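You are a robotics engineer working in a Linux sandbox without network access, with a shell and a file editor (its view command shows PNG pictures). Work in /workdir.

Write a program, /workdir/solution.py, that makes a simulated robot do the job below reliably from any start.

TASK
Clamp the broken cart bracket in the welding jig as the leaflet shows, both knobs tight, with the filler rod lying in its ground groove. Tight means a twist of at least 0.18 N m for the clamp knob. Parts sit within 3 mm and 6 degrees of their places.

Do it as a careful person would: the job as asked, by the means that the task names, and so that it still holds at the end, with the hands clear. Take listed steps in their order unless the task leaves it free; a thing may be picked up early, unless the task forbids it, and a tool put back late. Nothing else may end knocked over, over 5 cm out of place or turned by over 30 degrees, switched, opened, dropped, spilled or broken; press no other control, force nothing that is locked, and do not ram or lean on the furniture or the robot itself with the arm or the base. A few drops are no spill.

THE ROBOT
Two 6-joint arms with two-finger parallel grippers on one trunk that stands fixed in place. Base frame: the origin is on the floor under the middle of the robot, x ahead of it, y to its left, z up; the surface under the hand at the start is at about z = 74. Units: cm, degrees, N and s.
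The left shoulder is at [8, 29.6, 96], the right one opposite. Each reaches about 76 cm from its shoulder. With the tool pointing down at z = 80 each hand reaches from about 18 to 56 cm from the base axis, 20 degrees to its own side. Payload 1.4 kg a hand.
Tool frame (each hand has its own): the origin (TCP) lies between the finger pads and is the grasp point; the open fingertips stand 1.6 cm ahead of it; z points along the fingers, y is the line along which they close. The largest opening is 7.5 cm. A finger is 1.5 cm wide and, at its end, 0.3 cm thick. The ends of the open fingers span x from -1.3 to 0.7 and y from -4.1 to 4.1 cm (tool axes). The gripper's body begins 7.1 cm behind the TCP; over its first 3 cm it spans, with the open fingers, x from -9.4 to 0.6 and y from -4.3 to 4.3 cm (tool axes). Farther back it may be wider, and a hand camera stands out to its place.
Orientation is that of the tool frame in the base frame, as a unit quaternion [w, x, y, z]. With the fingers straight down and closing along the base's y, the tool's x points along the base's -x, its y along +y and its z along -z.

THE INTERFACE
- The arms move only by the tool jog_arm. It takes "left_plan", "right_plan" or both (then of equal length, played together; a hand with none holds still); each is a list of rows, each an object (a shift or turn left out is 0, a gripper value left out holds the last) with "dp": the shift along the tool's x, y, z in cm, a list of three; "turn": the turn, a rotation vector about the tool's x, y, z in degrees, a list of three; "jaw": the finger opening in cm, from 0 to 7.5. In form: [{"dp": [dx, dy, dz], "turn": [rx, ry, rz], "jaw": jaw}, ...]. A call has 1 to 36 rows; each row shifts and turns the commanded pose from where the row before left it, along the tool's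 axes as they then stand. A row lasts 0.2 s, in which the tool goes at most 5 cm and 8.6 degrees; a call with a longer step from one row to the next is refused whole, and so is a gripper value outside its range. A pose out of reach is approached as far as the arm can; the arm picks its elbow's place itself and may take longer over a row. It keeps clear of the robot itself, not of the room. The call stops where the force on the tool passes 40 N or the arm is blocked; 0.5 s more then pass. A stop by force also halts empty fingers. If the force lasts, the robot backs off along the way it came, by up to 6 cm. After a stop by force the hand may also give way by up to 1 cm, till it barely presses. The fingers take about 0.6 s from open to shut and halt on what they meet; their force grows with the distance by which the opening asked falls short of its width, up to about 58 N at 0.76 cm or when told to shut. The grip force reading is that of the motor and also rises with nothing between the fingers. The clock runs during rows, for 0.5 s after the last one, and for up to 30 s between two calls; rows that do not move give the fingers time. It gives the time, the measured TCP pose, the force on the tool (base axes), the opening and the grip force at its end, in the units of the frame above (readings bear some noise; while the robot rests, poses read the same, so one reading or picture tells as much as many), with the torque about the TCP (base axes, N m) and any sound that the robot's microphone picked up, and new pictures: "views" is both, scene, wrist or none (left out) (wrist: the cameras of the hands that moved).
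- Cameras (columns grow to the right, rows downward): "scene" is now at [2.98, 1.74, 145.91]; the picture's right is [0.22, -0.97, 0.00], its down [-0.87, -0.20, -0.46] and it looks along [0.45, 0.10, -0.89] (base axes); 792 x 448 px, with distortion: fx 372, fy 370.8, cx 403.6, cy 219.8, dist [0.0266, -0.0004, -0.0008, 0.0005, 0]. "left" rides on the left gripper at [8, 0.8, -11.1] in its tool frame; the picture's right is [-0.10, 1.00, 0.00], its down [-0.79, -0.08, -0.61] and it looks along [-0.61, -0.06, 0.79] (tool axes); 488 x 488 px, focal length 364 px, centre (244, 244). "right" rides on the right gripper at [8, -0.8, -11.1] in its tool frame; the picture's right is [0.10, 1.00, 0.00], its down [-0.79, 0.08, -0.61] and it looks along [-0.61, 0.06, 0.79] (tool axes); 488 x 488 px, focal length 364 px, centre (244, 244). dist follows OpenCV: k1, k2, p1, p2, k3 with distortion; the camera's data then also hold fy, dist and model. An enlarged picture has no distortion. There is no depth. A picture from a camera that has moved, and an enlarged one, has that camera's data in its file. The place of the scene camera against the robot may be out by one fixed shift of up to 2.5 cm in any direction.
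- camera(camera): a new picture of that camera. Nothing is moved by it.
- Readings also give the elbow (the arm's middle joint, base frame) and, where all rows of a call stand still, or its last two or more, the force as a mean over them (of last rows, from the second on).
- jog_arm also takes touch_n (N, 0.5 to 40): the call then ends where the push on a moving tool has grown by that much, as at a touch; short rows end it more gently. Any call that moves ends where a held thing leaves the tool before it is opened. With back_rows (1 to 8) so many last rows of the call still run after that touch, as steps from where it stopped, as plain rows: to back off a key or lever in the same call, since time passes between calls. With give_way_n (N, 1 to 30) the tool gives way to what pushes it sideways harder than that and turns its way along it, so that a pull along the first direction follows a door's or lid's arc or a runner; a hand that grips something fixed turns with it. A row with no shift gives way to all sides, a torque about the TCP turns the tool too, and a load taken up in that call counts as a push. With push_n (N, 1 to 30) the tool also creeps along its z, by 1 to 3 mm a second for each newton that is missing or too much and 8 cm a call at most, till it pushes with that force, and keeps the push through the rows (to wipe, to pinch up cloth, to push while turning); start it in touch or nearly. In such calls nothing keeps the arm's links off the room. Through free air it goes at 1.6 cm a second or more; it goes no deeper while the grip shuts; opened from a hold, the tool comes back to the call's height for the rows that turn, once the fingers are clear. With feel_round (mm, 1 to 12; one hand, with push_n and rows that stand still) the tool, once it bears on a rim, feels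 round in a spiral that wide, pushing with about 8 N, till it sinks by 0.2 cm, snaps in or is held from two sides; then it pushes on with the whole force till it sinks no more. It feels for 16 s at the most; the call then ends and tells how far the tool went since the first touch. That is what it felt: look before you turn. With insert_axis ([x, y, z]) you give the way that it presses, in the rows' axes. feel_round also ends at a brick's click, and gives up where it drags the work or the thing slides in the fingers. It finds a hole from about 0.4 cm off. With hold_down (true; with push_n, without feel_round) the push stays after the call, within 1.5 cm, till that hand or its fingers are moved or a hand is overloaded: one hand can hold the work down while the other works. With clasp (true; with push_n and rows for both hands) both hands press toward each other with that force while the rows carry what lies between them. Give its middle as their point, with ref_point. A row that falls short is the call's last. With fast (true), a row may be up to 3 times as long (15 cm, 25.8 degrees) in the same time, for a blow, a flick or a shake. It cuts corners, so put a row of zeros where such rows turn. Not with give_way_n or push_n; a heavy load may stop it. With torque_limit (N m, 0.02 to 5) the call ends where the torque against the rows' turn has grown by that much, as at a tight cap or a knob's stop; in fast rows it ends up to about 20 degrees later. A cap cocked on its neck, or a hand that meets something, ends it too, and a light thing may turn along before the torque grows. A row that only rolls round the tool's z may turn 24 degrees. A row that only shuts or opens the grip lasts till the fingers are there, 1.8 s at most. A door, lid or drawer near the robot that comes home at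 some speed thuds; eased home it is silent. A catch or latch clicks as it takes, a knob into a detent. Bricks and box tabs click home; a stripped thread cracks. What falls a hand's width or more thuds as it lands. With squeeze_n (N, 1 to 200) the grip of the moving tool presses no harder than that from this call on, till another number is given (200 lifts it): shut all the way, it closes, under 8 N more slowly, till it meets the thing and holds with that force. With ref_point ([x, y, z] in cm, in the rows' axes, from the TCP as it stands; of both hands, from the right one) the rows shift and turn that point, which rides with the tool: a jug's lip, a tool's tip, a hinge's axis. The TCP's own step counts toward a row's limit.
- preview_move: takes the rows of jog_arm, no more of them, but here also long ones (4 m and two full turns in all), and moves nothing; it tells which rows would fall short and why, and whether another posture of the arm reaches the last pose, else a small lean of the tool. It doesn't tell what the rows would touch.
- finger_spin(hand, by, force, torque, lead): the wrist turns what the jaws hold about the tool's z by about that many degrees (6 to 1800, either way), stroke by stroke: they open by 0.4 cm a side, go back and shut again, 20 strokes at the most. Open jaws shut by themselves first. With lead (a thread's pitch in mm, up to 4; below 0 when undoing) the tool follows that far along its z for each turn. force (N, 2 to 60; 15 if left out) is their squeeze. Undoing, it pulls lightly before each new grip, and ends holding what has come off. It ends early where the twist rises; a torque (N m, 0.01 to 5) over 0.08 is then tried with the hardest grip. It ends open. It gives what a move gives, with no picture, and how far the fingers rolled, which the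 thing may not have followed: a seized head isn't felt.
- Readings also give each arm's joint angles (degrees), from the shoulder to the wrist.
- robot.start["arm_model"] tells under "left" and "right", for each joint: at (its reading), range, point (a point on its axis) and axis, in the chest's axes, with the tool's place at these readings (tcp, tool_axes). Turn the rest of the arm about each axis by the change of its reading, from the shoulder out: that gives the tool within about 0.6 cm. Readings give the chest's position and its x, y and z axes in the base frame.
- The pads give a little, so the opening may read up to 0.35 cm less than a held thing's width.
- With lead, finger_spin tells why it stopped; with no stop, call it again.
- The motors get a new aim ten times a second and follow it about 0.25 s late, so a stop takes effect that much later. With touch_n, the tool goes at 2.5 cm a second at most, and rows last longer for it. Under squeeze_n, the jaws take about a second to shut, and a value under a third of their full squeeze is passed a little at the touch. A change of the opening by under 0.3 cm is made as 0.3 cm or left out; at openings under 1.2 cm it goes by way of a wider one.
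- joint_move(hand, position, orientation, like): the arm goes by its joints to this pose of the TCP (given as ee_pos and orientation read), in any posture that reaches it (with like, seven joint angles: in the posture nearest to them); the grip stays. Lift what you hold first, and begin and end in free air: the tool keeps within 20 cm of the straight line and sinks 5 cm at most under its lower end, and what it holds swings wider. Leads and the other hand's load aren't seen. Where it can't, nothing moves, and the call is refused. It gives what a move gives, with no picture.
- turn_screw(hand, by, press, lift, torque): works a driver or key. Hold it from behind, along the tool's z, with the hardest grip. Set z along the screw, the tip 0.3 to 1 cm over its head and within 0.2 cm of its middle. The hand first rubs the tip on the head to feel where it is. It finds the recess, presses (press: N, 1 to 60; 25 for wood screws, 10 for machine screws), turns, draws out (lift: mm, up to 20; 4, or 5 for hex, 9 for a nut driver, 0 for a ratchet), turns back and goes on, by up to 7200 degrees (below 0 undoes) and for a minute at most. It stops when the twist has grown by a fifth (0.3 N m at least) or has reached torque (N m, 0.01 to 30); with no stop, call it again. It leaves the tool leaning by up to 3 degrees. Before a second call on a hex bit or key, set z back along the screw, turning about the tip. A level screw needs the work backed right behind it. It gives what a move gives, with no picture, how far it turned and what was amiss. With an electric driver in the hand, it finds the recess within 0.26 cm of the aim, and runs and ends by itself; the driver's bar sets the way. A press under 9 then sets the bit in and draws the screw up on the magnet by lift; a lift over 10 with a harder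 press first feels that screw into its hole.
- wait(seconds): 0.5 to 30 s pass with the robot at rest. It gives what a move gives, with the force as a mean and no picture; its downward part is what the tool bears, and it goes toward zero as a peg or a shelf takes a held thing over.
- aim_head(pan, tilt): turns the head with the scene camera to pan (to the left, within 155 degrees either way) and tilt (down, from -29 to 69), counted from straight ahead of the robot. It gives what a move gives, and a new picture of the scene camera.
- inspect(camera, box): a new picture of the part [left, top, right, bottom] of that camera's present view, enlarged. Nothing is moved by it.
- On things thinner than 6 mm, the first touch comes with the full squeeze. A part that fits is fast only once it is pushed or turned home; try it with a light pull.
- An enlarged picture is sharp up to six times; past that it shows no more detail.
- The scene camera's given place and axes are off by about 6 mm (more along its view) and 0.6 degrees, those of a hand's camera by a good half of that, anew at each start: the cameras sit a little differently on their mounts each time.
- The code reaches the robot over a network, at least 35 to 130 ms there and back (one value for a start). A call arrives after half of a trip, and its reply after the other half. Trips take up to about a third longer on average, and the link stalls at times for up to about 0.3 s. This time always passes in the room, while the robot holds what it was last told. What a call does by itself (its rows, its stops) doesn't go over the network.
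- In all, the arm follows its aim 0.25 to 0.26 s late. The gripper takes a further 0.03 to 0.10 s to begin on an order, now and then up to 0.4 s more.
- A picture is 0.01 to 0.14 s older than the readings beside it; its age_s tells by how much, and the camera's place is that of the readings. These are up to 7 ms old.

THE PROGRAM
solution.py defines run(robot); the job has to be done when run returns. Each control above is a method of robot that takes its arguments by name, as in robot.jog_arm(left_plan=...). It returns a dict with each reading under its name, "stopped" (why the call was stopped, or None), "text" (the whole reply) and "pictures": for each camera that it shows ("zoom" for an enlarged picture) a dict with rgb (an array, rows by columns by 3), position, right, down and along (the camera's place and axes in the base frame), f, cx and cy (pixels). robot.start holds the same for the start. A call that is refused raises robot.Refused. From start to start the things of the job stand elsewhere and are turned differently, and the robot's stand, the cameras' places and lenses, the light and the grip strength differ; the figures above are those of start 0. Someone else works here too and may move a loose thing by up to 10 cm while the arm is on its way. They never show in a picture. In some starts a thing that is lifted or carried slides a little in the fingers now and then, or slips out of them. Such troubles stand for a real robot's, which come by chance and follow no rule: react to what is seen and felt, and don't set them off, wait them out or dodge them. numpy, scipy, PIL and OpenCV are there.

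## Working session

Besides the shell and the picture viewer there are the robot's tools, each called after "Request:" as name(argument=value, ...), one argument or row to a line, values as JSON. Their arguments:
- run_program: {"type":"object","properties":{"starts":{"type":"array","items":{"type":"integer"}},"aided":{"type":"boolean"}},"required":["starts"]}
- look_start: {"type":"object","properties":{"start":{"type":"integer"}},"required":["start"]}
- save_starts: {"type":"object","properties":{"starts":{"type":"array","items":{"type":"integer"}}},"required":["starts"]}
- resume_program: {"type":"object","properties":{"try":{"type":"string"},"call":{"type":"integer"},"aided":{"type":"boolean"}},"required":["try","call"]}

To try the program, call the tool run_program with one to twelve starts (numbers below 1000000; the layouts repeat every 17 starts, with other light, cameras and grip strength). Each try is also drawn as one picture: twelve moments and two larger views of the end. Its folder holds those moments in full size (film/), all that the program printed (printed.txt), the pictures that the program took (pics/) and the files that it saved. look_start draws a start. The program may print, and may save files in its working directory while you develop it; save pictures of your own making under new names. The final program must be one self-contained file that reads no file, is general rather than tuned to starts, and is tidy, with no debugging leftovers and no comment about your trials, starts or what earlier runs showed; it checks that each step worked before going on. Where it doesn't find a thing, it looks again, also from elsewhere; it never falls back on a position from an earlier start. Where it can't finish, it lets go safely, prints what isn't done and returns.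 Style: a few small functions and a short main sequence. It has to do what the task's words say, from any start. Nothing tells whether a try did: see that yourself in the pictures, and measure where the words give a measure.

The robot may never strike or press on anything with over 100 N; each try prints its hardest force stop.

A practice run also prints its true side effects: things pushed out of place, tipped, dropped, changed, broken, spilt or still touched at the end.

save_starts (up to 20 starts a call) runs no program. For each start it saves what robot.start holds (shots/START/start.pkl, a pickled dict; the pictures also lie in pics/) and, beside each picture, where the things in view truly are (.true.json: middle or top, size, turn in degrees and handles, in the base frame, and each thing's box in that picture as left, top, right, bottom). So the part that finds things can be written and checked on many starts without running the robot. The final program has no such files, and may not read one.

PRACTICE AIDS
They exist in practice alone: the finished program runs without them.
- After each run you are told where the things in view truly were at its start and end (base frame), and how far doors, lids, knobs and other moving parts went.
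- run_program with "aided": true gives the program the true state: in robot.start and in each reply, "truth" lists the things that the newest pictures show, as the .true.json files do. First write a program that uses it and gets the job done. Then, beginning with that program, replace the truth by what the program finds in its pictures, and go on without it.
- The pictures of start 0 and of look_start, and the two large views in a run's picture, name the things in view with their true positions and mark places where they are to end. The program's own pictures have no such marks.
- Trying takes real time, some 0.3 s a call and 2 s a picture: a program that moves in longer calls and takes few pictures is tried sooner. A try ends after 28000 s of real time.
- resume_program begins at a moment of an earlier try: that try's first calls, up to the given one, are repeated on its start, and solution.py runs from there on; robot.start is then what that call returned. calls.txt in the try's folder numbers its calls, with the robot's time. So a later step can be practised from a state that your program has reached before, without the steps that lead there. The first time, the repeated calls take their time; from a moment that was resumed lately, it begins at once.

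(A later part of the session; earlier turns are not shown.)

```bash
cd /workdir; cat src/d_vision.py src/e_survey.py src/f_arm.py
```

```text
# ---------------------------------------------------------------- pictures

BORDER = 150


class View:
    """A picture, the pose of its camera, and the shape of what is known to stand in the way."""

    def __init__(self, picture, camera=None):
        self.image = cv2.GaussianBlur(picture["rgb"].astype(np.float32), (0, 0), 0.7)
        self.gain = 150 / max(float(np.percentile(self.image, 95)), 30)
        self.image *= self.gain
        self.size = np.array(self.image.shape[1::-1])
        self.focal, self.centre = picture["f"], np.array([picture["cx"], picture["cy"]]) - 0.5
        self.camera = camera_pose(picture) if camera is None else camera
        self.screen = Shape()
        self.maps = []

    def pixels(self, points):
        ahead = apply(inv(self.camera), points)
        return self.centre + self.focal * ahead[..., :2] / np.maximum(ahead[..., 2:], 1e-3)

    def ground(self, pixel, z):
        """The point at height z that a pixel shows."""
        ray = self.camera[:3, :3] @ np.r_[(pixel - self.centre) / self.focal, 1]
        return self.camera[:3, 3] + ray * (z - self.camera[2, 3]) / ray[2]

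    def colours(self, pixels):
        pixels = pixels.astype(np.float32)
        return cv2.remap(self.image, pixels[..., 0], pixels[..., 1], cv2.INTER_LINEAR, borderMode=cv2.BORDER_REPLICATE)

    def inside(self, pixels, border=3):
        return ((pixels > border) & (pixels < self.size - 1 - border)).all(-1)

    def scale(self, point):
        """Pixels to the cm at this point."""
        return self.focal / norm(point - self.camera[:3, 3])

    def visible(self, shape, others=Shape()):
        """The rows of the shape's edges that show in the picture."""
        edges, eye = shape.edges, self.camera[:3, 3]
        sight = eye - edges[:, :3]
        first, second = (sight * edges[:, 6:9]).sum(1) > 0, (sight * edges[:, 9:12]).sum(1) > 0
        edges = edges[((first ^ second) | (first & (edges[:, 12] > 0))) & self.inside(self.pixels(edges[:, :3]))]
        for screen, margin in ((shape, -0.03), (others, -0.03), (self.screen, 0.1)):
            edges = edges[~screen.hides(edges[:, :3], eye, margin)]
        return edges

    def trace(self, edges, T=np.eye(4)):
        """The places, pixels, picture normals and weights of edge rows at pose T."""
        points = apply(T, edges[:, :3])
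        pixels = self.pixels(points)
        along = 100 * (self.pixels(points + 0.01 * edges[:, 3:6] @ T[:3, :3].T) - pixels)
        return points, pixels, unit(along) @ [[0, 1], [-1, 0]], np.minimum(norm(along) * edges[:, 13] / 3, 1)

    def find_edges(self, pixels, normals, reach):
        """How many pixels along each normal the picture's edge lies, and how clear it is (0 to 1)."""
        steps = np.arange(-int(reach) - 3, int(reach) + 4)
        lines = pixels[:, None] + steps[:, None] * normals[:, None]
        sideways = (normals @ [[0, -1], [1, 0]])[:, None]
        profile = sum(self.colours(lines + s * sideways) for s in (-1.5, 0, 1.5)) / 3
        slope = norm(profile[:, 2:] - profile[:, :-2]) / np.sqrt(3)
        before, here, after = slope[:, :-2], slope[:, 1:-1], slope[:, 2:]
        peaks = np.where((here >= before) & (here > after), here, 0)
        best = np.arange(len(pixels)), (peaks * np.exp(-1.4 * (steps[2:-2] / reach) ** 2)).argmax(1)
        between = (after - before)[best] / np.maximum(2 * (2 * here - before - after)[best], 1e-3)
        return steps[2:-2][best[1]] + np.clip(between, -0.5, 0.5), peaks[best] ** 2 / (peaks[best] ** 2 + 64)

    def edge_maps(self):
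        """How much each pixel looks like an edge, for eight directions, with a border around the picture."""
        if not self.maps:
            image = cv2.GaussianBlur(self.image, (0, 0), 0.8)
            dx, dy = cv2.Sobel(image, -1, 1, 0) / 4, cv2.Sobel(image, -1, 0, 1) / 4
            slopes = [norm(dx * c + dy * s) for c, s in circle(1, angles=np.arange(8) * 22.5).astype(np.float32)]
            clear = [np.maximum(slopes[k] - slopes[k - 4], 0) ** 2 for k in range(8)]
            self.maps = [np.pad(cv2.GaussianBlur(m / (m + 150), (0, 0), 1.5), BORDER, constant_values=0.1) for m in clear]
        return self.maps

    def best_shift(self, edges, reach):
        """The shift in pixels that lays the most of these edge rows on edges of the picture, and its score."""
        _, pixels, normals, weights = self.trace(edges[::1 + len(edges) // 250])
        maps, reach = self.edge_maps(), min(reach, BORDER)
        directions = np.round(np.arctan2(normals[:, 1], normals[:, 0]) * 8 / np.pi).astype(int) % 8
        corners, total = pixels.round().astype(int) + BORDER - reach, np.zeros((2 * reach + 1,) * 2, np.float32)
        for (u, v), direction, weight in zip(corners.tolist(), directions.tolist(), weights.tolist()):
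            total += weight * maps[direction][v:v + 2 * reach + 1, u:u + 2 * reach + 1]
        _, score, _, place = cv2.minMaxLoc(total)
        return np.array(place) - reach, score / (weights.sum() + 1)


def camera_pose(picture):
    axes = np.array([picture["right"], picture["down"], picture["along"]]).T
    return pose(picture["position"], Rotation.from_matrix(axes).as_matrix())


def fit(shape, expected, views, covariance, reach=0.4, others=Shape(), start=None):
    """Lay the shape's edges on those of the pictures, near a pose that is known with that covariance.

    Gives the pose, the share of the edges that agree, and the information that the pictures hold.
    """
    T, prior = expected if start is None else start, np.linalg.inv(covariance)
    for step, narrowing in enumerate((1, 1, 0.7, 0.5, 0.35, 0.25, 0.15, 0.1, 0.1)):
        if step in (0, 3):
            seen = [Shape(view.visible(shape.at(T), others)).at(inv(T)).edges for view in views]
        information, pull, agreeing, total = np.zeros((6, 6)), prior @ motion_between(T, expected), 0, 5
        for view, edges in zip(views, seen):
            if len(edges):
                points, pixels, normals, weights = view.trace(edges, T)
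                span = max(2.5, reach * narrowing * view.scale(points.mean(0)))
                offsets, clear = view.find_edges(pixels, normals, span)
                rates = 100 * ((view.pixels(points[:, None] + 0.01 * np.eye(3)) - pixels[:, None]) * normals[:, None]).sum(2)
                slopes = np.c_[np.radians(np.cross(points - T[:3, 3], rates)), rates]
                trust = weights * clear / (1 + (2 * offsets / span) ** 2) ** 2
                information += slopes.T @ (slopes * trust[:, None])
                pull += slopes.T @ (trust * offsets)
                agreeing, total = agreeing + weights @ (clear * (abs(offsets) < 1.5)), total + weights.sum()
        T = moved(T, np.linalg.solve(information + prior, pull))
    return T, agreeing / total, information


def sweep(shape, expected, view, covariance, distance, turns=(0,), others=Shape()):
    """Like fit, for a shape that may be that far off across the picture, and turned in it."""
    place, sight = expected[:3, 3], unit(expected[:3, 3] - view.camera[:3, 3])
    depth, starts = apply(inv(view.camera), place)[2], [expected]
    for turn in turns:
        T = moved(expected, np.r_[turn * sight, 0, 0, 0])
        edges = view.visible(shape.at(T), others)
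        if len(edges):
            shift, _ = view.best_shift(edges, int(distance * view.scale(place)))
            starts.append(pose(view.camera[:3, :2] @ shift * depth / view.focal) @ T)
    fits = [fit(shape, expected, [view], covariance, 0.3 + distance / 10, others, T) for T in starts]
    return max(fits, key=lambda result: result[1])


def fuse(shape, expected, views, covariance, distance, others=Shape(), slack=0.05):
    """Like sweep for several pictures, whose cameras may each be off by the slack. Gives the pose and its score."""
    T, opinions = expected, {}
    for view in views + views:
        if view in opinions:
            seen, score, information = fit(shape, T, [view], spread(2, 0.2), 0.25, others)
        else:
            seen, score, information = sweep(shape, T, view, covariance, distance, others=others)
        sight = np.r_[0, 0, 0, seen[:3, 3] - view.camera[:3, 3]] / 200
        doubt = np.linalg.inv(information / 6 + 1e-3 * np.eye(6)) + spread(0.3, slack) + np.outer(sight, sight)
        opinions[view] = seen, np.linalg.inv(doubt), score
        weighed = [(expected, np.linalg.inv(covariance), 0), *opinions.values()]
        pull = sum(weight @ motion_between(T, seen) for seen, weight, _ in weighed)
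        T = moved(T, np.linalg.solve(sum(weight for _, weight, _ in weighed), pull))
    return T, np.mean([score for _, _, score in opinions.values()])


def search(shape, period, view, place, reach):
    """The likeliest poses, at any heading, of a shape that lies within reach of a place on the table."""
    middle, scale = shape.middle(), view.scale(np.r_[place, TABLE])
    step = np.degrees(5 / (scale * norm(shape.corners() - middle)[..., None].max()))
    pixel = view.pixels(np.r_[place, TABLE])
    found = []
    for yaw in np.linspace(0, period, int(period / step) + 1, endpoint=False):
        def showing_at(pixel):
            return flat(*view.ground(pixel, TABLE + middle[2]), yaw) @ pose(-middle)

        edges = view.visible(shape.at(showing_at(pixel)))
        if len(edges) > 10:
            shift, score = view.best_shift(edges, int(reach * scale))
            found.append((score, showing_at(pixel + shift)))
    return sorted(found, key=lambda item: -item[0])


def enlarge(robot, camera, whole, point, width):
    """A new picture of what lies within this width around a point, out of a camera's whole view."""
    size = whole.size * np.clip(width * whole.scale(point) / whole.size[1], 1 / 6, 1)
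    corner = np.clip(whole.pixels(point) - size / 2, 0, whole.size - size)
    box = [int(round(n)) for n in (*corner, *(corner + size))]
    return robot.inspect(camera=camera, box=box)["pictures"]["zoom"]
# ---------------------------------------------------------------- the table as the head sees it

CELL = 0.25
CORNER = np.array([0.0, -66.0])
CELLS = np.stack(np.mgrid[CORNER[0]:92:CELL, CORNER[1]:66:CELL], -1)
NEAR = norm(abs(CELLS) - (6, 30)) < 80    # the cells that an arm may get to
TINTS = {"wood": (0, 0), "red": (0.62, -0.2), "copper": (0.32, -0.28), "blue": (-0.57, 0.68),
         "grey": (-0.16, 0.31), "green": (-0.85, -0.3)}
ON_TABLE = spread([0.01, 0.01, 4], [0.5, 0.5, 0.02])


def cells_under(points):
    mask = np.zeros(CELLS.shape[:2], np.uint8)
    hull = cv2.convexHull(((points[:, 1::-1] - CORNER[::-1]) * 16 / CELL).round().astype(np.int32))
    return cv2.fillConvexPoly(mask, hull, 1, shift=4) > 0


def height_map(shape):
    heights = np.full(CELLS.shape[:2], TABLE)
    for corners, _ in shape.solids:
        cells = cells_under(corners)
        heights[cells] = np.maximum(heights[cells], corners[:, 2].max())
    return heights


def grown(mask, distance):
    return cv2.distanceTransform((~mask).astype(np.uint8), cv2.DIST_L2, 3) * CELL <= distance


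class Overview:
    """Pictures of the whole table, and the colour of each of its cells."""

    def __init__(self, views):
        self.views, self.eye = views, views[0].camera[:3, 3]
        points = np.dstack([CELLS, np.full(CELLS.shape[:2], TABLE)])
        rgb = np.zeros(points.shape, np.float32)
        for view in views:
            pixels = view.pixels(points)
            rgb = np.where(view.inside(pixels, 1)[..., None], view.colours(pixels) / view.gain, rgb)
        logs = np.log(cv2.GaussianBlur(rgb, (0, 0), 0.6) + 4)
        tint = logs[..., ::2] - logs[..., 1:2]
        middle = (abs(CELLS - (44, 0)) < (14, 40)).all(-1)
        tint -= np.median(tint[middle], 0)
        nearest = norm(tint[..., None, :] - np.array(list(TINTS.values()))).argmin(-1)
        self.masks = {name: nearest == k for k, name in enumerate(TINTS)}
        plain = ((norm(cv2.GaussianBlur(tint, (0, 0), 1)) < 0.13)
                 & (ndimage.gaussian_gradient_magnitude(logs[..., 1], 2) < 0.035))
        patches, _ = ndimage.label(~grown(~plain, 0.3))
        bright = logs[..., 1] > np.median(logs[middle, 1]) - 0.25
        table = np.bincount(patches[bright], minlength=patches.max() + 1) * CELL ** 2 > 60
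        self.bare = grown(table[patches] & (patches > 0), 0.8)

    def covered_by(self, shape):
        """The cells that the shape hides from the head."""
        def cast(points):
            return self.eye + (points - self.eye) * (TABLE - self.eye[2]) / (points[:, 2:] - self.eye[2])

        return np.any([cells_under(cast(corners)) for corners, _ in shape.solids], axis=0)

    def view_of(self, point):
        return min(self.views, key=lambda view: abs(view.pixels(point) / view.size - 0.5).max())

    def spots(self, mask, size):
        """The middles of the patches of a mask that are about this wide."""
        def share(cells, width):
            return cv2.GaussianBlur(cells.astype(np.float32), (0, 0), width / CELL, borderType=cv2.BORDER_REPLICATE)

        density = share(mask, size / 2) - share(mask, 2 * size)
        peaks = (density == ndimage.maximum_filter(density, int(2 * size / CELL))) & (density > 0.1)
        return CELLS[peaks & (share(self.bare, 2 * size) > 0.35) & NEAR]

    def find(self, kind, shape, taken):
        """The pose of a thing that stands upright on the table outside the taken cells, or None."""
        colour = ~self.bare if kind in HOLDERS else self.masks[COLOUR.get(kind, "grey")]
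        best = (0.55, None)
        for spot in self.spots(colour & ~grown(taken, 0.4), 2):
            view = self.view_of(np.r_[spot, TABLE])
            for _, T in search(shape, PERIOD.get(kind, 360), view, spot, 3.2)[:2]:
                T, score, _ = fit(shape, T, self.views, ON_TABLE)
                cells = self.covered_by(shape.at(T))
                if score > best[0] and taken[cells].mean() < 0.3 and colour[cells].mean() > 0.4:
                    best = (score, T)
        DBG('   found', kind, best[0], None if best[1] is None else (best[1][:2, 3], round(heading(best[1]))))
        return best[1]

    def clutter(self, known):
        """A safe height for every cell, for what stands there besides the known things."""
        unknown = ~self.bare & ~grown(known, 1.3)
        unknown = grown(~grown(~unknown, 0.6), 0.8)
        wide = grown(~grown(~unknown, 7), 10) & unknown
        heights = TABLE + np.where(wide, 40.0, np.where(unknown, 6.0, 0.0))
        front = (self.bare[:, abs(CELLS[0, :, 1]) < 30].mean(1) > 0.3).argmax() + int(1.5 / CELL)
        heights[:front] = TABLE + 40 * wide[front + int(4 / CELL)] * (abs(CELLS[0, :, 1]) > 40)
        return heights
# ---------------------------------------------------------------- the arms

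UPPER_ARM, FOREARM = 26.4, 25.22
ERROR_SPREAD = np.r_[1.5, 1.2, 1.2, 4, 1.5, 1.5, 0.15, 0.25, 0.3, 0.3, 0.5, 0.5, 0.1, 2, 2, 1, 0.1, 0.1, 0.1]


def posture(side, T):
    """For tool poses: the joints' places and axes, and how many cm (or 5 degrees) are left to a limit."""
    x, z = T[..., :3, 0], T[..., :3, 2]
    base = np.broadcast_to([6.0, 30.0 * side, 96.0], x.shape)
    hand = T[..., :3, 3] - 16.63 * z - 4.4 * x
    out = unit((hand - base) * [1, 1, 0])
    across = np.cross(UP, out)
    link = unit(z - across * (z * across).sum(-1, keepdims=True))
    swivel = np.cross(across, link)
    shoulder, wrist = base + 2 * out, hand - 7.4 * link
    span, line = norm(wrist - shoulder)[..., None], unit(wrist - shoulder)
    along = np.minimum((UPPER_ARM ** 2 - FOREARM ** 2 + span ** 2) / (2 * span), UPPER_ARM)
    elbow = shoulder + along * line + np.sqrt(np.maximum(UPPER_ARM ** 2 - along ** 2, 0)) * np.cross(line, across)

    def angle(a, b, axis):
        return np.degrees(np.arctan2((np.cross(a, b) * axis).sum(-1), (a * b).sum(-1)))

    spare = np.min([UPPER_ARM + FOREARM - span[..., 0],
                    (88 - abs(angle(wrist - elbow, link, across) - 13.76)) / 5,
                    (88 - abs(angle(link, z, swivel))) / 5,
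                    (118 - abs(angle(swivel, x, z))) / 5], axis=0)
    places = np.stack([base, shoulder, elbow, wrist, hand, hand], -2)
    return places, np.stack([0 * x + UP, across, across, across, swivel, z], -2), spare


class Arm:
    """One arm. Its readings are off by errors that it learns from pictures; `pose` is the corrected one."""

    def __init__(self, robot, name):
        self.robot, self.name, self.side = robot, name, SIDE[name]
        self.base = np.array([6.0, 30.0 * self.side, 96.0])
        self.home = tool((22, 32 * self.side, 107), -25 * self.side, 36)
        self.mount = camera_pose({"position": [8.05, 0.78 * self.side, -11.05],
                                  "right": [-0.0975 * self.side, 0.9952, 0],
                                  "down": [-0.787, -0.0771 * self.side, -0.612],
                                  "along": [-0.609, -0.0597 * self.side, 0.7908]})
        self.lens = robot.camera(camera=name)["pictures"][name]
        self.errors, self.sightings = np.zeros(len(ERROR_SPREAD)), []
        self.note(robot.start)
        self.aim, self.load = self.read, None

    def note(self, reply):
        w, x, y, z = reply[self.name + "_orientation"]
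        self.read = pose(reply[self.name + "_ee_pos"], Rotation.from_quat([x, y, z, w]).as_matrix())
        self.opening = reply[self.name + "_width"]
        self.force = np.array(reply[self.name + "_wrist_force"])
        self.moment = np.array(reply[self.name + "_moment"])
        return reply

    @property
    def pose(self):
        return self.truly(self.read)

    def truly(self, read, change=0):
        """The true poses for read ones.

        The errors are an offset of each joint, the sag of the middle joints, a turn and a shift of
        the base, and a shift of the tool.
        """
        offsets, sag, base_turn, base_shift, shift = np.split(self.errors + change, [6, 10, 13, 16])
        places, axes, _ = posture(self.side, read)
        loads = (np.cross((read @ (-3, 0, -9, 1))[..., None, :3] - places, -UP) * axes).sum(-1) / 10
        turns, T = (offsets + np.r_[0, sag, 0] * loads)[..., None] * axes, read @ pose(shift)
        for k in reversed(range(6)):
            T = about(places[..., k, :], turns[..., k, :]) @ T
        return pose(base_shift) @ about(self.base, base_turn) @ T

    def reading_for(self, target):
        read = target
        for _ in range(3):
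            read = read @ np.linalg.inv(self.truly(read)) @ target
        return read

    def spare(self, targets):
        """How much reach is left at these true poses."""
        return posture(self.side, self.reading_for(targets))[2]

    def drawn_in(self, read, spare):
        """A read pose brought toward the shoulder till it has that much reach left, if this helps."""
        inward = pose(0.2 * unit((self.base - read[:3, 3]) * (1, 1, 0)))
        while posture(self.side, read)[2] < min(spare, posture(self.side, inward @ read)[2]):
            read = inward @ read
        return read

    def learn(self, seen, known, information):
        """Take into account that a thing at a known pose showed at another."""
        weight = np.linalg.inv(np.linalg.inv(information / 10 + 0.01 * np.eye(6)) + spread(0.15, 0.08))
        self.sightings.append((self.read, inv(self.pose) @ seen, known, weight))
        for _ in range(3):
            curvature, pull = np.diag(ERROR_SPREAD ** -2), -self.errors / ERROR_SPREAD ** 2
            for read, relative, known, weight in self.sightings:
                shown = self.truly(read) @ relative
                slopes = np.array([motion_between(shown, self.truly(read, change) @ relative) / 0.01
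                                   for change in 0.01 * np.eye(len(ERROR_SPREAD))])
                curvature = curvature + slopes @ weight @ slopes.T
                pull = pull + slopes @ weight @ motion_between(shown, known)
            self.errors = self.errors + np.linalg.solve(curvature, pull)

    def look(self, point=None, width=None):
        """A picture from the hand: the whole of it, or a part this wide around a point."""
        camera = self.pose @ self.mount
        if point is None:
            picture = self.robot.camera(camera=self.name)["pictures"][self.name]
        else:
            picture = enlarge(self.robot, self.name, View(self.lens, camera), point, width)
        view = View(picture, camera)
        view.screen = (fingers(self.opening) + PALM).at(self.pose)
        return view

    def viewpoint(self, point, yaw, tilt, distance):
        """The tool pose from which the hand's camera sees a point clear of the fingers."""
        T = tool((0, 0, 0), yaw, tilt)
        return pose(point - apply(T @ self.mount, distance * unit(UP - Y / 4))) @ T

    def reaches(self, aims):
        """Whether the arm can go through these read poses."""
        rows = rows_through([self.read, *aims[:-1:1 + len(aims) // 30], aims[-1]])
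        return "short" not in self.robot.preview_move(**{self.name + "_plan": rows})["text"]

    def follow(self, aims, rest=1, jaw=None, **options):
        """Lead the arm's aim through these read poses, a row each, and let it rest for some rows."""
        aims = [self.aim, *aims] + [(aims or [self.aim])[-1]] * rest
        rows = rows_through(aims)
        if jaw is not None:
            rows[0]["jaw"] = float(np.clip(jaw, 0, 7.5))
        for first in range(0, len(rows), 36):
            reply = self.note(self.robot.jog_arm(**{self.name + "_plan": rows[first:first + 36]}, **options))
            if self.load and ("left the tool" in (reply["stopped"] or "") or self.opening < 0.2):
                DBG('   DROP', self.load.kind, self.opening, tool_numbers(self.pose))
                self.load.pose, self.load, self.aim = self.pose @ self.load.hold, None, self.read
                raise Trouble("a part slipped out of the fingers")
            if reply["stopped"] or "out of reach" in reply["text"]:
                DBG('   short', [l for l in reply["text"].split(chr(10)) if 'row' in l], motion_between(self.read, aims[-1]))
                self.aim = self.read
                return False
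        self.aim = aims[-1]
        return True

    def way(self, targets, pace=1.0):
        """The aims that lead through these true poses; where they are out of reach, they bend toward the shoulder."""
        ends = [self.read] + [self.reading_for(T) for T in targets]
        aims = [aim for A, B in zip(ends, ends[1:]) for aim in path_between(A, B, pace)]
        return [self.drawn_in(aim, 0.6) for aim in aims[:-1]] + aims[-1:]

    def move(self, *targets, pace=1.0, **options):
        self.aim = self.read
        return self.follow(self.way(targets, pace), **options)

    def nudge(self, target, origin=None, pace=0.3, **options):
        """Move the aim by as much as lies between two true poses; the first is the hand's if left out."""
        start = self.read if origin is None else self.reading_for(origin)
        end = moved(self.aim, motion_between(start, self.reading_for(target)))
        return self.follow(path_between(self.aim, end, pace), **options)

    def grip(self, opening, **options):
        self.load = None
        self.follow([], jaw=opening, **options)


def rows_through(poses):
    steps = [inv(A) @ B for A, B in zip(poses, poses[1:])]
    return [{"dp": step[:3, 3].tolist(), "turn": rotvec(step[:3, :3]).tolist()} for step in steps]


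def path_between(A, B, pace=1.0):
    """Tool poses from A to B that keep a held thing level, a row apart."""
    a, b = tool_numbers(A), tool_numbers(B)
    count = int(max(norm((b - a)[:3]) / 3.2, norm((b - a)[3:]) / 5.5) / pace) + 1
    shares = np.linspace(0, 1, count + 1)[1:]
    shares -= np.sin(2 * np.pi * shares) / 20
    return [tool(n[:3], *n[3:]) for n in a + shares[:, None] * (b - a)]
```

```bash
cd /workdir; cat src/g_bench.py src/h_plan.py
```

```text
# ---------------------------------------------------------------- the bench

class Thing:
    """A part or a holder. `pose` is where it was last, and `seen` whether it is known to be there now.

    `seat` is the holder and the slot that it is in, `hold` its pose in the frame of the tool that
    has it, and `failed` the arms and grasps with which moving it has gone wrong.
    """

    def __init__(self, kind, seat=None):
        self.kind, self.shape, self.seat = kind, SHAPES[kind], seat
        self.pose, self.seen, self.placed, self.doubtful = None, False, False, False
        self.hold, self.failed = None, []

    def astray(self):
        """Whether it may have fallen or rolled, so that only a close look tells how it lies."""
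        if self.pose is None or self.seat or self.placed:
            return False
        return self.doubtful or self.kind in ("pin", "rod") or self.pose[2, 2] < 0.99 or self.pose[2, 3] > TABLE + 0.3


class Bench:
    """The robot and what it knows of the jig, the parts and the table."""

    def __init__(self, robot):
        self.robot = robot
        self.arms = [Arm(robot, name) for name in SIDE]
        self.jig, self.head, self.head_error = None, None, np.eye(4)
        self.table, self.clutter, self.once_bare = None, None, False
        self.things = [Thing(kind) for kind in ("block", "heel", "strap", "strap", "round", "square", "knob", "knob")]
        for kind, (content, slots) in HOLDERS.items():
            holder = Thing(kind)
            self.things += [holder] + [Thing(content, (holder, slot)) for slot in slots]

    def other(self, arm):
        return self.arms[arm is self.arms[0]]

    def look(self, point, width):
        """A picture from the head of what lies within this width around a point."""
        picture = enlarge(self.robot, "scene", self.head, np.asarray(point, float), width)
        return View(picture, self.head_error @ camera_pose(picture))

    def overview(self):
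        corners = self.head.pixels(np.array([[x, y, TABLE] for x in (16, 84) for y in (-56, 56)]))
        low, high = np.maximum(corners.min(0), 0), np.minimum(corners.max(0), self.head.size)
        views = []
        for tile in itertools.product((0, 0.47), repeat=2):
            corner = low + tile * (high - low)
            box = [int(n) for n in (*corner, *(corner + 0.53 * (high - low)))]
            picture = self.robot.inspect(camera="scene", box=box)["pictures"]["zoom"]
            views.append(View(picture, self.head_error @ camera_pose(picture)))
        return Overview(views)

    def find_jig(self):
        """Find the jig, and put the head camera's pose right by it."""
        for pan, tilt in ((0, 58), (8, 54), (-8, 62)):
            self.head = View(self.robot.aim_head(pan=pan, tilt=tilt)["pictures"]["scene"])
            overview, shape = self.overview(), SHAPES["jig"]
            guesses = [T for spot in overview.spots(overview.masks["grey"], 8)
                       for _, T in search(shape, 360, self.head, spot, 6)[:2]]
            fits = [fit(shape, T, overview.views, spread([0.5, 0.5, 4], [1, 1, 1.5]), 0.8) for T in guesses]
            seen, score, _ = max(fits, key=lambda result: result[1], default=(None, 0, None))
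            if score > 0.55:
                seen, _, _ = fit(shape, seen, [self.look(seen[:3, 3] + 2 * UP, 19)], spread(0.5, 1))
                self.jig = flat(*seen[:2, 3], TABLE, heading(seen))
                self.head_error = self.jig @ inv(seen)
                self.head.camera = self.head_error @ self.head.camera
                return
        raise Trouble("the jig was not found")

    def survey(self):
        """Find the loose things, where they were or else anywhere on the table."""
        self.table = self.overview()
        self.once_bare |= self.table.bare
        loose = [thing for thing in self.things if not thing.placed and not thing.seat]
        for thing in loose:
            self.record(thing, None)
            if thing.pose is not None and not thing.astray():
                T, score, _ = fit(self.filled(thing), thing.pose, self.table.views, ON_TABLE)
                self.record(thing, T if score > 0.55 else None)
        for thing in loose:
            if not thing.seen and not thing.astray():
                self.record(thing, self.table.find(thing.kind, self.filled(thing), self.taken()))
        self.clutter = self.table.clutter(self.taken())

    def record(self, thing, T):
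        """Note that a thing, with what is in it, was seen at a pose, or not seen."""
        for each, slot in [(thing, np.eye(4))] + [(content, content.seat[1]) for content in self.contents(thing)]:
            each.seen = T is not None
            each.pose = T @ slot if each.seen else each.pose

    def scene(self, without=None):
        """The shape of the jig and of all things that are seen."""
        return sum((t.shape.at(t.pose) for t in self.things if t.seen and t is not without), SHAPES["jig"].at(self.jig))

    def taken(self):
        return self.table.covered_by(self.scene())

    def contents(self, holder):
        return [thing for thing in self.things if thing.seat and thing.seat[0] is holder]

    def filled(self, holder):
        return sum((thing.shape.at(thing.seat[1]) for thing in self.contents(holder)), holder.shape)

    def heights(self, without=None):
        """How high everything but this thing stands in each cell."""
        return np.maximum(self.clutter, height_map(self.scene(without)))

    def fixture(self, without=None):
        """The jig with the parts that are in it, in its own frame."""
        return sum((t.shape.at(inv(self.jig) @ t.pose) for t in self.things if t.placed and t is not without),
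                   SHAPES["jig"])


def calibrate_camera(arm):
    """Find where the hand's camera sits from the fingers in its pictures."""
    covariance = spread(0.25, 0.35)
    for opening in (6.5, 4, 1.5):
        arm.grip(opening)
        view = arm.look()
        view.screen, view.size[1] = Shape(), 320
        seen, score, information = sweep(fingers(arm.opening), arm.pose, view, covariance, 0.8)
        DBG('mount', arm.name, opening, arm.opening, score, (inv(seen) @ view.camera)[:3, 3], view=view, shapes=[fingers(arm.opening).at(seen)])
        if score > 0.3:
            arm.mount = inv(seen) @ view.camera
            covariance = np.linalg.inv(np.linalg.inv(covariance) + information / 10)


def sight_jig(bench, arm, view, distance, turns=(0,)):
    seen, score, information = sweep(bench.fixture(), bench.jig, view, spread(3, 3), distance, turns)
    DBG('jig', arm.name, score, motion_between(bench.jig, seen), view=view, shapes=[bench.fixture().at(seen)])
    if score > 0.4:
        arm.learn(seen, bench.jig, information)
    return score > 0.4


def calibrate(bench, arm):
    """Learn the arm's errors by looking at the jig from several sides."""
    middle = bench.jig[:3, 3] + 3 * UP
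    sight_jig(bench, arm, arm.look(middle, 55), 10, (-6, -3, 0, 3, 6))
    for k, (yaw, tilt, distance) in enumerate(((35, 20, 36), (5, 20, 28), (80, 20, 26), (30, 35, 25))):
        aim = arm.drawn_in(arm.reading_for(arm.viewpoint(middle, -yaw * arm.side, tilt, distance)), 3)
        if not arm.move(arm.truly(aim), rest=8):
            arm.follow([], rest=15)
        if k == 0:
            calibrate_camera(arm)
            arm.grip(7.5)
        sight_jig(bench, arm, arm.look(), 4, (-3, 0, 3))
    arm.move(arm.home, rest=4)
# ---------------------------------------------------------------- planning

TALL = TABLE + 20
PINCH = np.array([-0.15, 0, 1.1])
# The hand comes to `start` in the thing's frame, where the thing spans that much, and holds it with `grasp`.
Move = collections.namedtuple("Move", "cost thing arm start span opening grasp width end final", defaults=[None] * 9)


def surface(shape, spacing):
    """Points all over the solids of a shape."""
    points = np.vstack([a + share * (corners - a) for corners, _ in shape.solids
                        for a in corners for share in np.linspace(0, 0.5, 7)])
    points = np.vstack([shape.corners(), points])
    return points[np.unique((points / spacing).round(), axis=0, return_index=True)[1]]


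def widened(heights, distance):
    size = 2 * round(distance / CELL) + 1
    return cv2.dilate(heights, cv2.getStructuringElement(cv2.MORPH_ELLIPSE, (size, size)))


def sample(heights, poses, points):
    """For each pose and each of its points: the point's height, and the height of what stands there."""
    places = poses[:, :3, :3] @ points.T + poses[:, :3, 3:]
    cells = [np.clip(((places[:, k] - CORNER[k]) / CELL + 0.5).astype(int), 0, heights.shape[k] - 1) for k in (0, 1)]
    return places[:, 2], heights[cells[0], cells[1]]


def room(heights, poses, points):
    return np.subtract(*sample(heights, poses, points)).min(1)


def shifted(poses, shifts):
    poses = poses.copy()
    poses[:, :3, 3] += shifts
    return poses


BODY = surface(PALM + CAMERA_BOX, 3)
TIPS = {s: surface(finger, 0.7) for s, finger in FINGERS.items()}


def finger_room(heights, tools, openings):
    return np.minimum(*(room(heights, shifted(tools, s * np.c_[openings] / 2 * tools[:, :3, 1]), tips)
                        for s, tips in TIPS.items()))


def centred(tools, shape):
    """Tool poses shifted to the middle of what lies between their fingers, and its width; inf if the palm hits."""
    x, y, z = ((shape.edges[::2, :3] - tools[:, None, :3, 3]) @ tools[:, :3, :3]).T
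    between = (z < 1.7) & (x < 0.7) & (x > 0.728 * z - 2)
    low, high = np.where(between, y, 9).min(0), np.where(between, y, -9).max(0)
    hit = ((z < -4.5) & (x < 1.2) | (z < -8.5)).any(0) | (high < low)
    return shifted(tools, np.c_[low + high] / 2 * tools[:, :3, 1]), np.where(hit, np.inf, high - low)


def pinching(point, yaw, tilt):
    """The tool pose that pinches a point over the ground, with the fingertips a little lower."""
    T = tool((0, 0, 0), yaw, tilt)
    height = max(point[2] - 0.75, 0.05) - apply(T, FINGERS[1].corners())[:, 2].min()
    return pose((*(point - apply(T, PINCH))[:2], height)) @ T


@functools.cache
def grasps_for(kind, fallen):
    """Tool poses in a part's frame, with their widths and prices, for each way in which it may lie."""
    rows = []
    for rest, (point, axis, price) in itertools.product(rests(kind, fallen), GRIPS[kind]):
        closing = rest[:3, :3] @ axis
        if abs(closing[2]) < 0.1:
            grasps = [inv(rest) @ pinching(apply(rest, np.array(point)), bearing(closing) + side, tilt)
                      for side in (-90, 90) for tilt in (*range(-40, 56, 5), 58)]
            grasps, widths = centred(np.array(grasps), SHAPES[kind])
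            rows += [(grasp, width, price) for grasp, width in zip(grasps, widths) if width < widths.min() + 0.1]
    return [np.array(column) for column in zip(*rows)]


class Planner:
    """Chooses the hand and the grasp for a thing, from what the arms reach and what stands in the way.

    A table of costs has a row for each arm and a column for each grasp.
    """

    def __init__(self, bench, thing):
        self.bench, self.thing, self.points = bench, thing, surface(thing.shape, 0.7)
        self.heights = {distance: widened(bench.heights(thing), distance) for distance in (0.25, 0.75, 1.5)}
        own = thing.seen and grown(cells_under(apply(thing.pose, self.points)), 2.5)
        free = (self.heights[0.25] < TABLE + 0.1) & (bench.table.bare | own)
        self.free = cv2.distanceTransform(free.astype(np.uint8), cv2.DIST_L2, 3) * CELL

    def costs(self, tools, widths, rises):
        """The table for these tool poses, which the hand comes down to from that much higher."""
        table = np.full((2, len(tools)), np.inf)
        rows = np.flatnonzero((tools[:, 2, 2] < -0.17) & (abs(tools[:, 2, 1]) < 0.45) & (widths < 6.5))
        rows = rows[finger_room(self.heights[0.25], tools[rows], widths[rows] + 0.5) > -0.05]
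        rows = rows[room(self.heights[0.75], tools[rows], BODY) > 0.4]
        if len(rows):
            tools, above = tools[rows], shifted(tools, np.c_[rises] * UP)[rows]
            spare = np.array([np.minimum(arm.spare(tools), arm.spare(above)) for arm in self.bench.arms])
            table[:, rows] = (np.where(spare > 0.3, 4 * np.exp(-abs(spare) / 1.5), np.inf)
                              + ((np.degrees(np.arcsin(-tools[:, 2, 0])) - 18) / 42) ** 2
                              + 0.7 * (finger_room(self.heights[0.75], tools, widths[rows] + 0.5) < -0.05)
                              + 1.0 * (room(self.heights[1.5], tools, BODY) < 1.5)
                              + 0.2 * np.maximum(20 - (tools[:, 0, :3] @ BODY.T).min(1) - tools[:, 0, 3], 0))
        return table

    def lying_costs(self, T, tools=None, widths=None):
        """The table for the thing lying at a pose: with its grasps, or with these tool poses."""
        tools, widths = (T @ self.grasps, self.widths) if tools is None else (tools, widths)
        return self.costs(tools, widths, apply(T, self.points)[:, 2].max() + 4 - tools[:, 2, 3])

    def goal_costs(self, goal, rise):
        turns = (0, -STROKE / 2, -STROKE) if self.thing.kind == "knob" else (0,)
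        tables = [self.costs(goal @ flat(yaw=turn) @ self.grasps, self.widths, rise) for turn in turns]
        steep = abs((goal @ self.grasps)[:, 2, 0]) > 0.83
        return np.where(steep, np.inf, np.max(tables, axis=0))

    def spots(self, fallen):
        """Poses on free parts of the table in which the thing could be put down."""
        good = (self.free > 3) & (abs(CELLS - (40, 0)) < (17, 36)).all(-1)
        places = CELLS[good][np.argsort(-self.free[good])]
        places = places[np.unique(places // 10, axis=0, return_index=True)[1]]
        yaws = range(0, 360 if fallen else PERIOD.get(self.thing.kind, 360), 30)
        spots = np.reshape([flat(*place, TABLE, yaw) @ rest for rest in rests(self.thing.kind, fallen)
                            for place in places for yaw in yaws], (-1, 4, 4))
        return spots[sample(self.free, spots, self.points)[1].min(1) > 1.5]

    def onward(self, spots, goal_table):
        """For each spot, the table for putting the thing down there and for all the moves that follow."""
        tables = np.array([self.lying_costs(spot) for spot in spots])
        tables += 3 * (spots[:, 2, 2, None, None] < 0.9)
        ends = goal_table
        for _ in range(3):
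            onward = tables + 2 + (tables + self.prices + ends).min((1, 2), keepdims=True)
            ends = np.minimum(goal_table, onward.min(0))
        return onward

    def starts(self, twist):
        """The tool poses, spans and table for taking the thing with fingers that twist it round as they close."""
        T = self.thing.pose
        tools = T @ self.grasps
        twisted = flat(yaw=twist) @ tools
        tools, spans = centred(shifted(twisted, ((tools - twisted) @ np.r_[PINCH, 1])[:, :3]), self.thing.shape.at(T))
        table = self.lying_costs(T, tools, spans + 0.5 * bool(twist)) + self.prices + abs(twist) / 10
        if twist:
            table[:, room(self.heights[0.25], tools @ np.linalg.inv(self.grasps), self.points) < -0.3] = np.inf
        return tools, spans, table

    def cheapest(self, twists, ends, tables, final):
        """The best move to one of these ends that the arm confirms it can reach."""
        tools, spans, starts = map(np.array, zip(*map(self.starts, twists)))
        for _ in range(40):
            totals = starts.min(0) + tables.min(0)
            side, k = np.unravel_index(totals.argmin(), totals.shape)
            arm, t, n = self.bench.arms[side], starts[:, side, k].argmin(), tables[:, side, k].argmin()
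            if totals[side, k] == np.inf:
                break
            elif not confirmed(arm, tools[t, k]):
                starts[t, side, k] = np.inf
            elif not confirmed(arm, ends[n] @ self.grasps[k]):
                tables[n, side, k] = np.inf
            else:
                openings = spans[t, k] + np.array([0.7, 1.2, 1.8])
                roomy = finger_room(self.heights[0.25], tools[t, [k] * 3], openings) > -0.05
                return Move(totals[side, k], self.thing, arm, inv(self.thing.pose) @ tools[t, k], spans[t, k],
                            openings[max(roomy.sum() - 1, 0)], self.grasps[k], self.widths[k], ends[n], final)
        return Move(np.inf)

    def push(self, turn, remaining):
        """The best move that pushes the thing one way with shut fingers, to where they can take it."""
        T, middle = self.thing.pose, self.thing.shape.middle()
        way, points = flat(yaw=heading(T) + turn)[:3, 0], apply(T, self.points)
        path = np.array([pose(length * way) @ T for length in range(1, 6)])
        if (room(-widened(-self.heights[0.25], 0.5), path, self.points).min() > -0.3
                and sample(self.free, path, middle[None])[1][-1] > 0.7):
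            tools = np.array([raised(pinching(np.r_[apply(T, middle)[:2], 1.05], bearing(way) + yaw, tilt), TABLE)
                              for yaw in range(0, 360, 90) for tilt in (0, 15, 30)])
            tips = np.array([apply(each, np.vstack(list(TIPS.values()))) for each in tools])
            front = np.where(tips[..., 2] < points[:, 2].max() + 0.3, tips @ way, -np.inf).max(1)
            tools = shifted(tools, np.outer((points @ way).min() - 0.5 - front, way))
            table = np.maximum(*(self.costs(shifted(tools, length * way), np.zeros(len(tools)), 5) for length in (0, 5.5)))
            table += 3 + bool(turn % 90) + (self.lying_costs(path[-1]) + self.prices + remaining).min()
            for side, k in zip(*np.unravel_index(table.argsort(None)[:4], table.shape)):
                if table[side, k] < np.inf and confirmed(self.bench.arms[side], tools[k]):
                    return Move(table[side, k], self.thing, self.bench.arms[side], inv(T) @ tools[k], end=path[-1])
        return Move(np.inf)

    def plan(self, goals, rise):
        """The next move toward one of the goals: straight there, to a spot for a new grasp, or a push."""
        fallen = self.thing.pose[2, 2] < 0.9
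        self.grasps, self.widths, prices = grasps_for(self.thing.kind, fallen)
        self.prices = np.array([prices, prices], float)
        for arm, grasp in self.thing.failed:
            self.prices[self.bench.arms.index(arm)] += abs(self.grasps - grasp).max((1, 2)) < 0.3
        tables = np.array([np.where(prices < DEAR, self.goal_costs(goal, rise), np.inf) for goal in goals])
        moves = [self.cheapest([0], goals, tables, True)]
        spots = self.spots(fallen)
        if moves[0].cost > 4.5 and len(spots):
            onward = self.onward(spots, np.min(tables, axis=0))
            moves.append(self.cheapest([0, -15, 15, -30, 30, -45, 45], spots, onward, False))
            if min(move.cost for move in moves) == np.inf and self.thing.pose[2, 3] < TABLE + 3 and not self.thing.seat:
                moves += [self.push(turn, np.min([*tables, *onward], axis=0)) for turn in range(0, 360, 30)]
        return min(moves, key=lambda move: move.cost)


def confirmed(arm, T):
    """Whether the arm's own check lets it come down to a tool pose, with a little to spare toward the trunk."""
    return arm.reaches([pose((-0.8 * (T[0, 3] < 38), 0, z)) @ arm.reading_for(T) for z in (4, -0.3)])


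def goal_poses(bench, kind, goal):
    """The poses of a part that fill its place, from where the fingers let go of it."""
    yaws = range(0, 36, 12) if kind == "knob" else range(0, 360, 360 if kind == "pin" else PERIOD.get(kind, 360))
    return [bench.jig @ raised(goal, RELEASE.get(kind, 0)) @ flat(yaw=yaw) for yaw in yaws]


def travel(bench, arm, target, **options):
    """Go up, across and down to a tool pose, around what is too tall to pass over."""
    def between(T, near, far):
        out = (T[:3, 3] - arm.base) * (1, 1, 0)
        return pose(unit(out) * np.clip(norm(out), near, far) - out) @ T

    load = [apply(arm.load.hold, surface(arm.load.shape, 1))] if arm.load else []
    points = np.vstack([BODY, *(tips + 3.75 * s * Y for s, tips in TIPS.items()), *load])
    heights, routes = widened(bench.heights(arm.load), 2.5), []
    for limits in ((), (30, 54), (34, 47), (36, 40)):
        ends = [arm.pose, *(between(T, *limits) for T in (arm.pose, target) if limits), target]
        path = np.array([T for A, B in zip(ends, ends[1:]) for T in [A, *path_between(A, B, 0.5)]])
        own, under = sample(heights, path, points)
        cruise = (path[:, 2, 3] + np.where(under < TALL, under + 3 - own, -20).max(1))
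        hits = ((under >= TALL) & (under > own)).any(1).sum()
        routes.append((hits, [raised(T, max(0, cruise.max() - T[2, 3])) for T in ends] + [target]))
    for hits, ends in sorted(routes, key=lambda route: route[0]):
        DBG('   travel', arm.name, tool_numbers(target), 'hits', hits, len(ends), 'cruise', ends[-2][2, 3])
        if arm.reaches(arm.way(ends)):
            if arm.move(*ends, **options):
                return
            break
    raise Trouble(f"the {arm.name} arm did not get to where it should")
```

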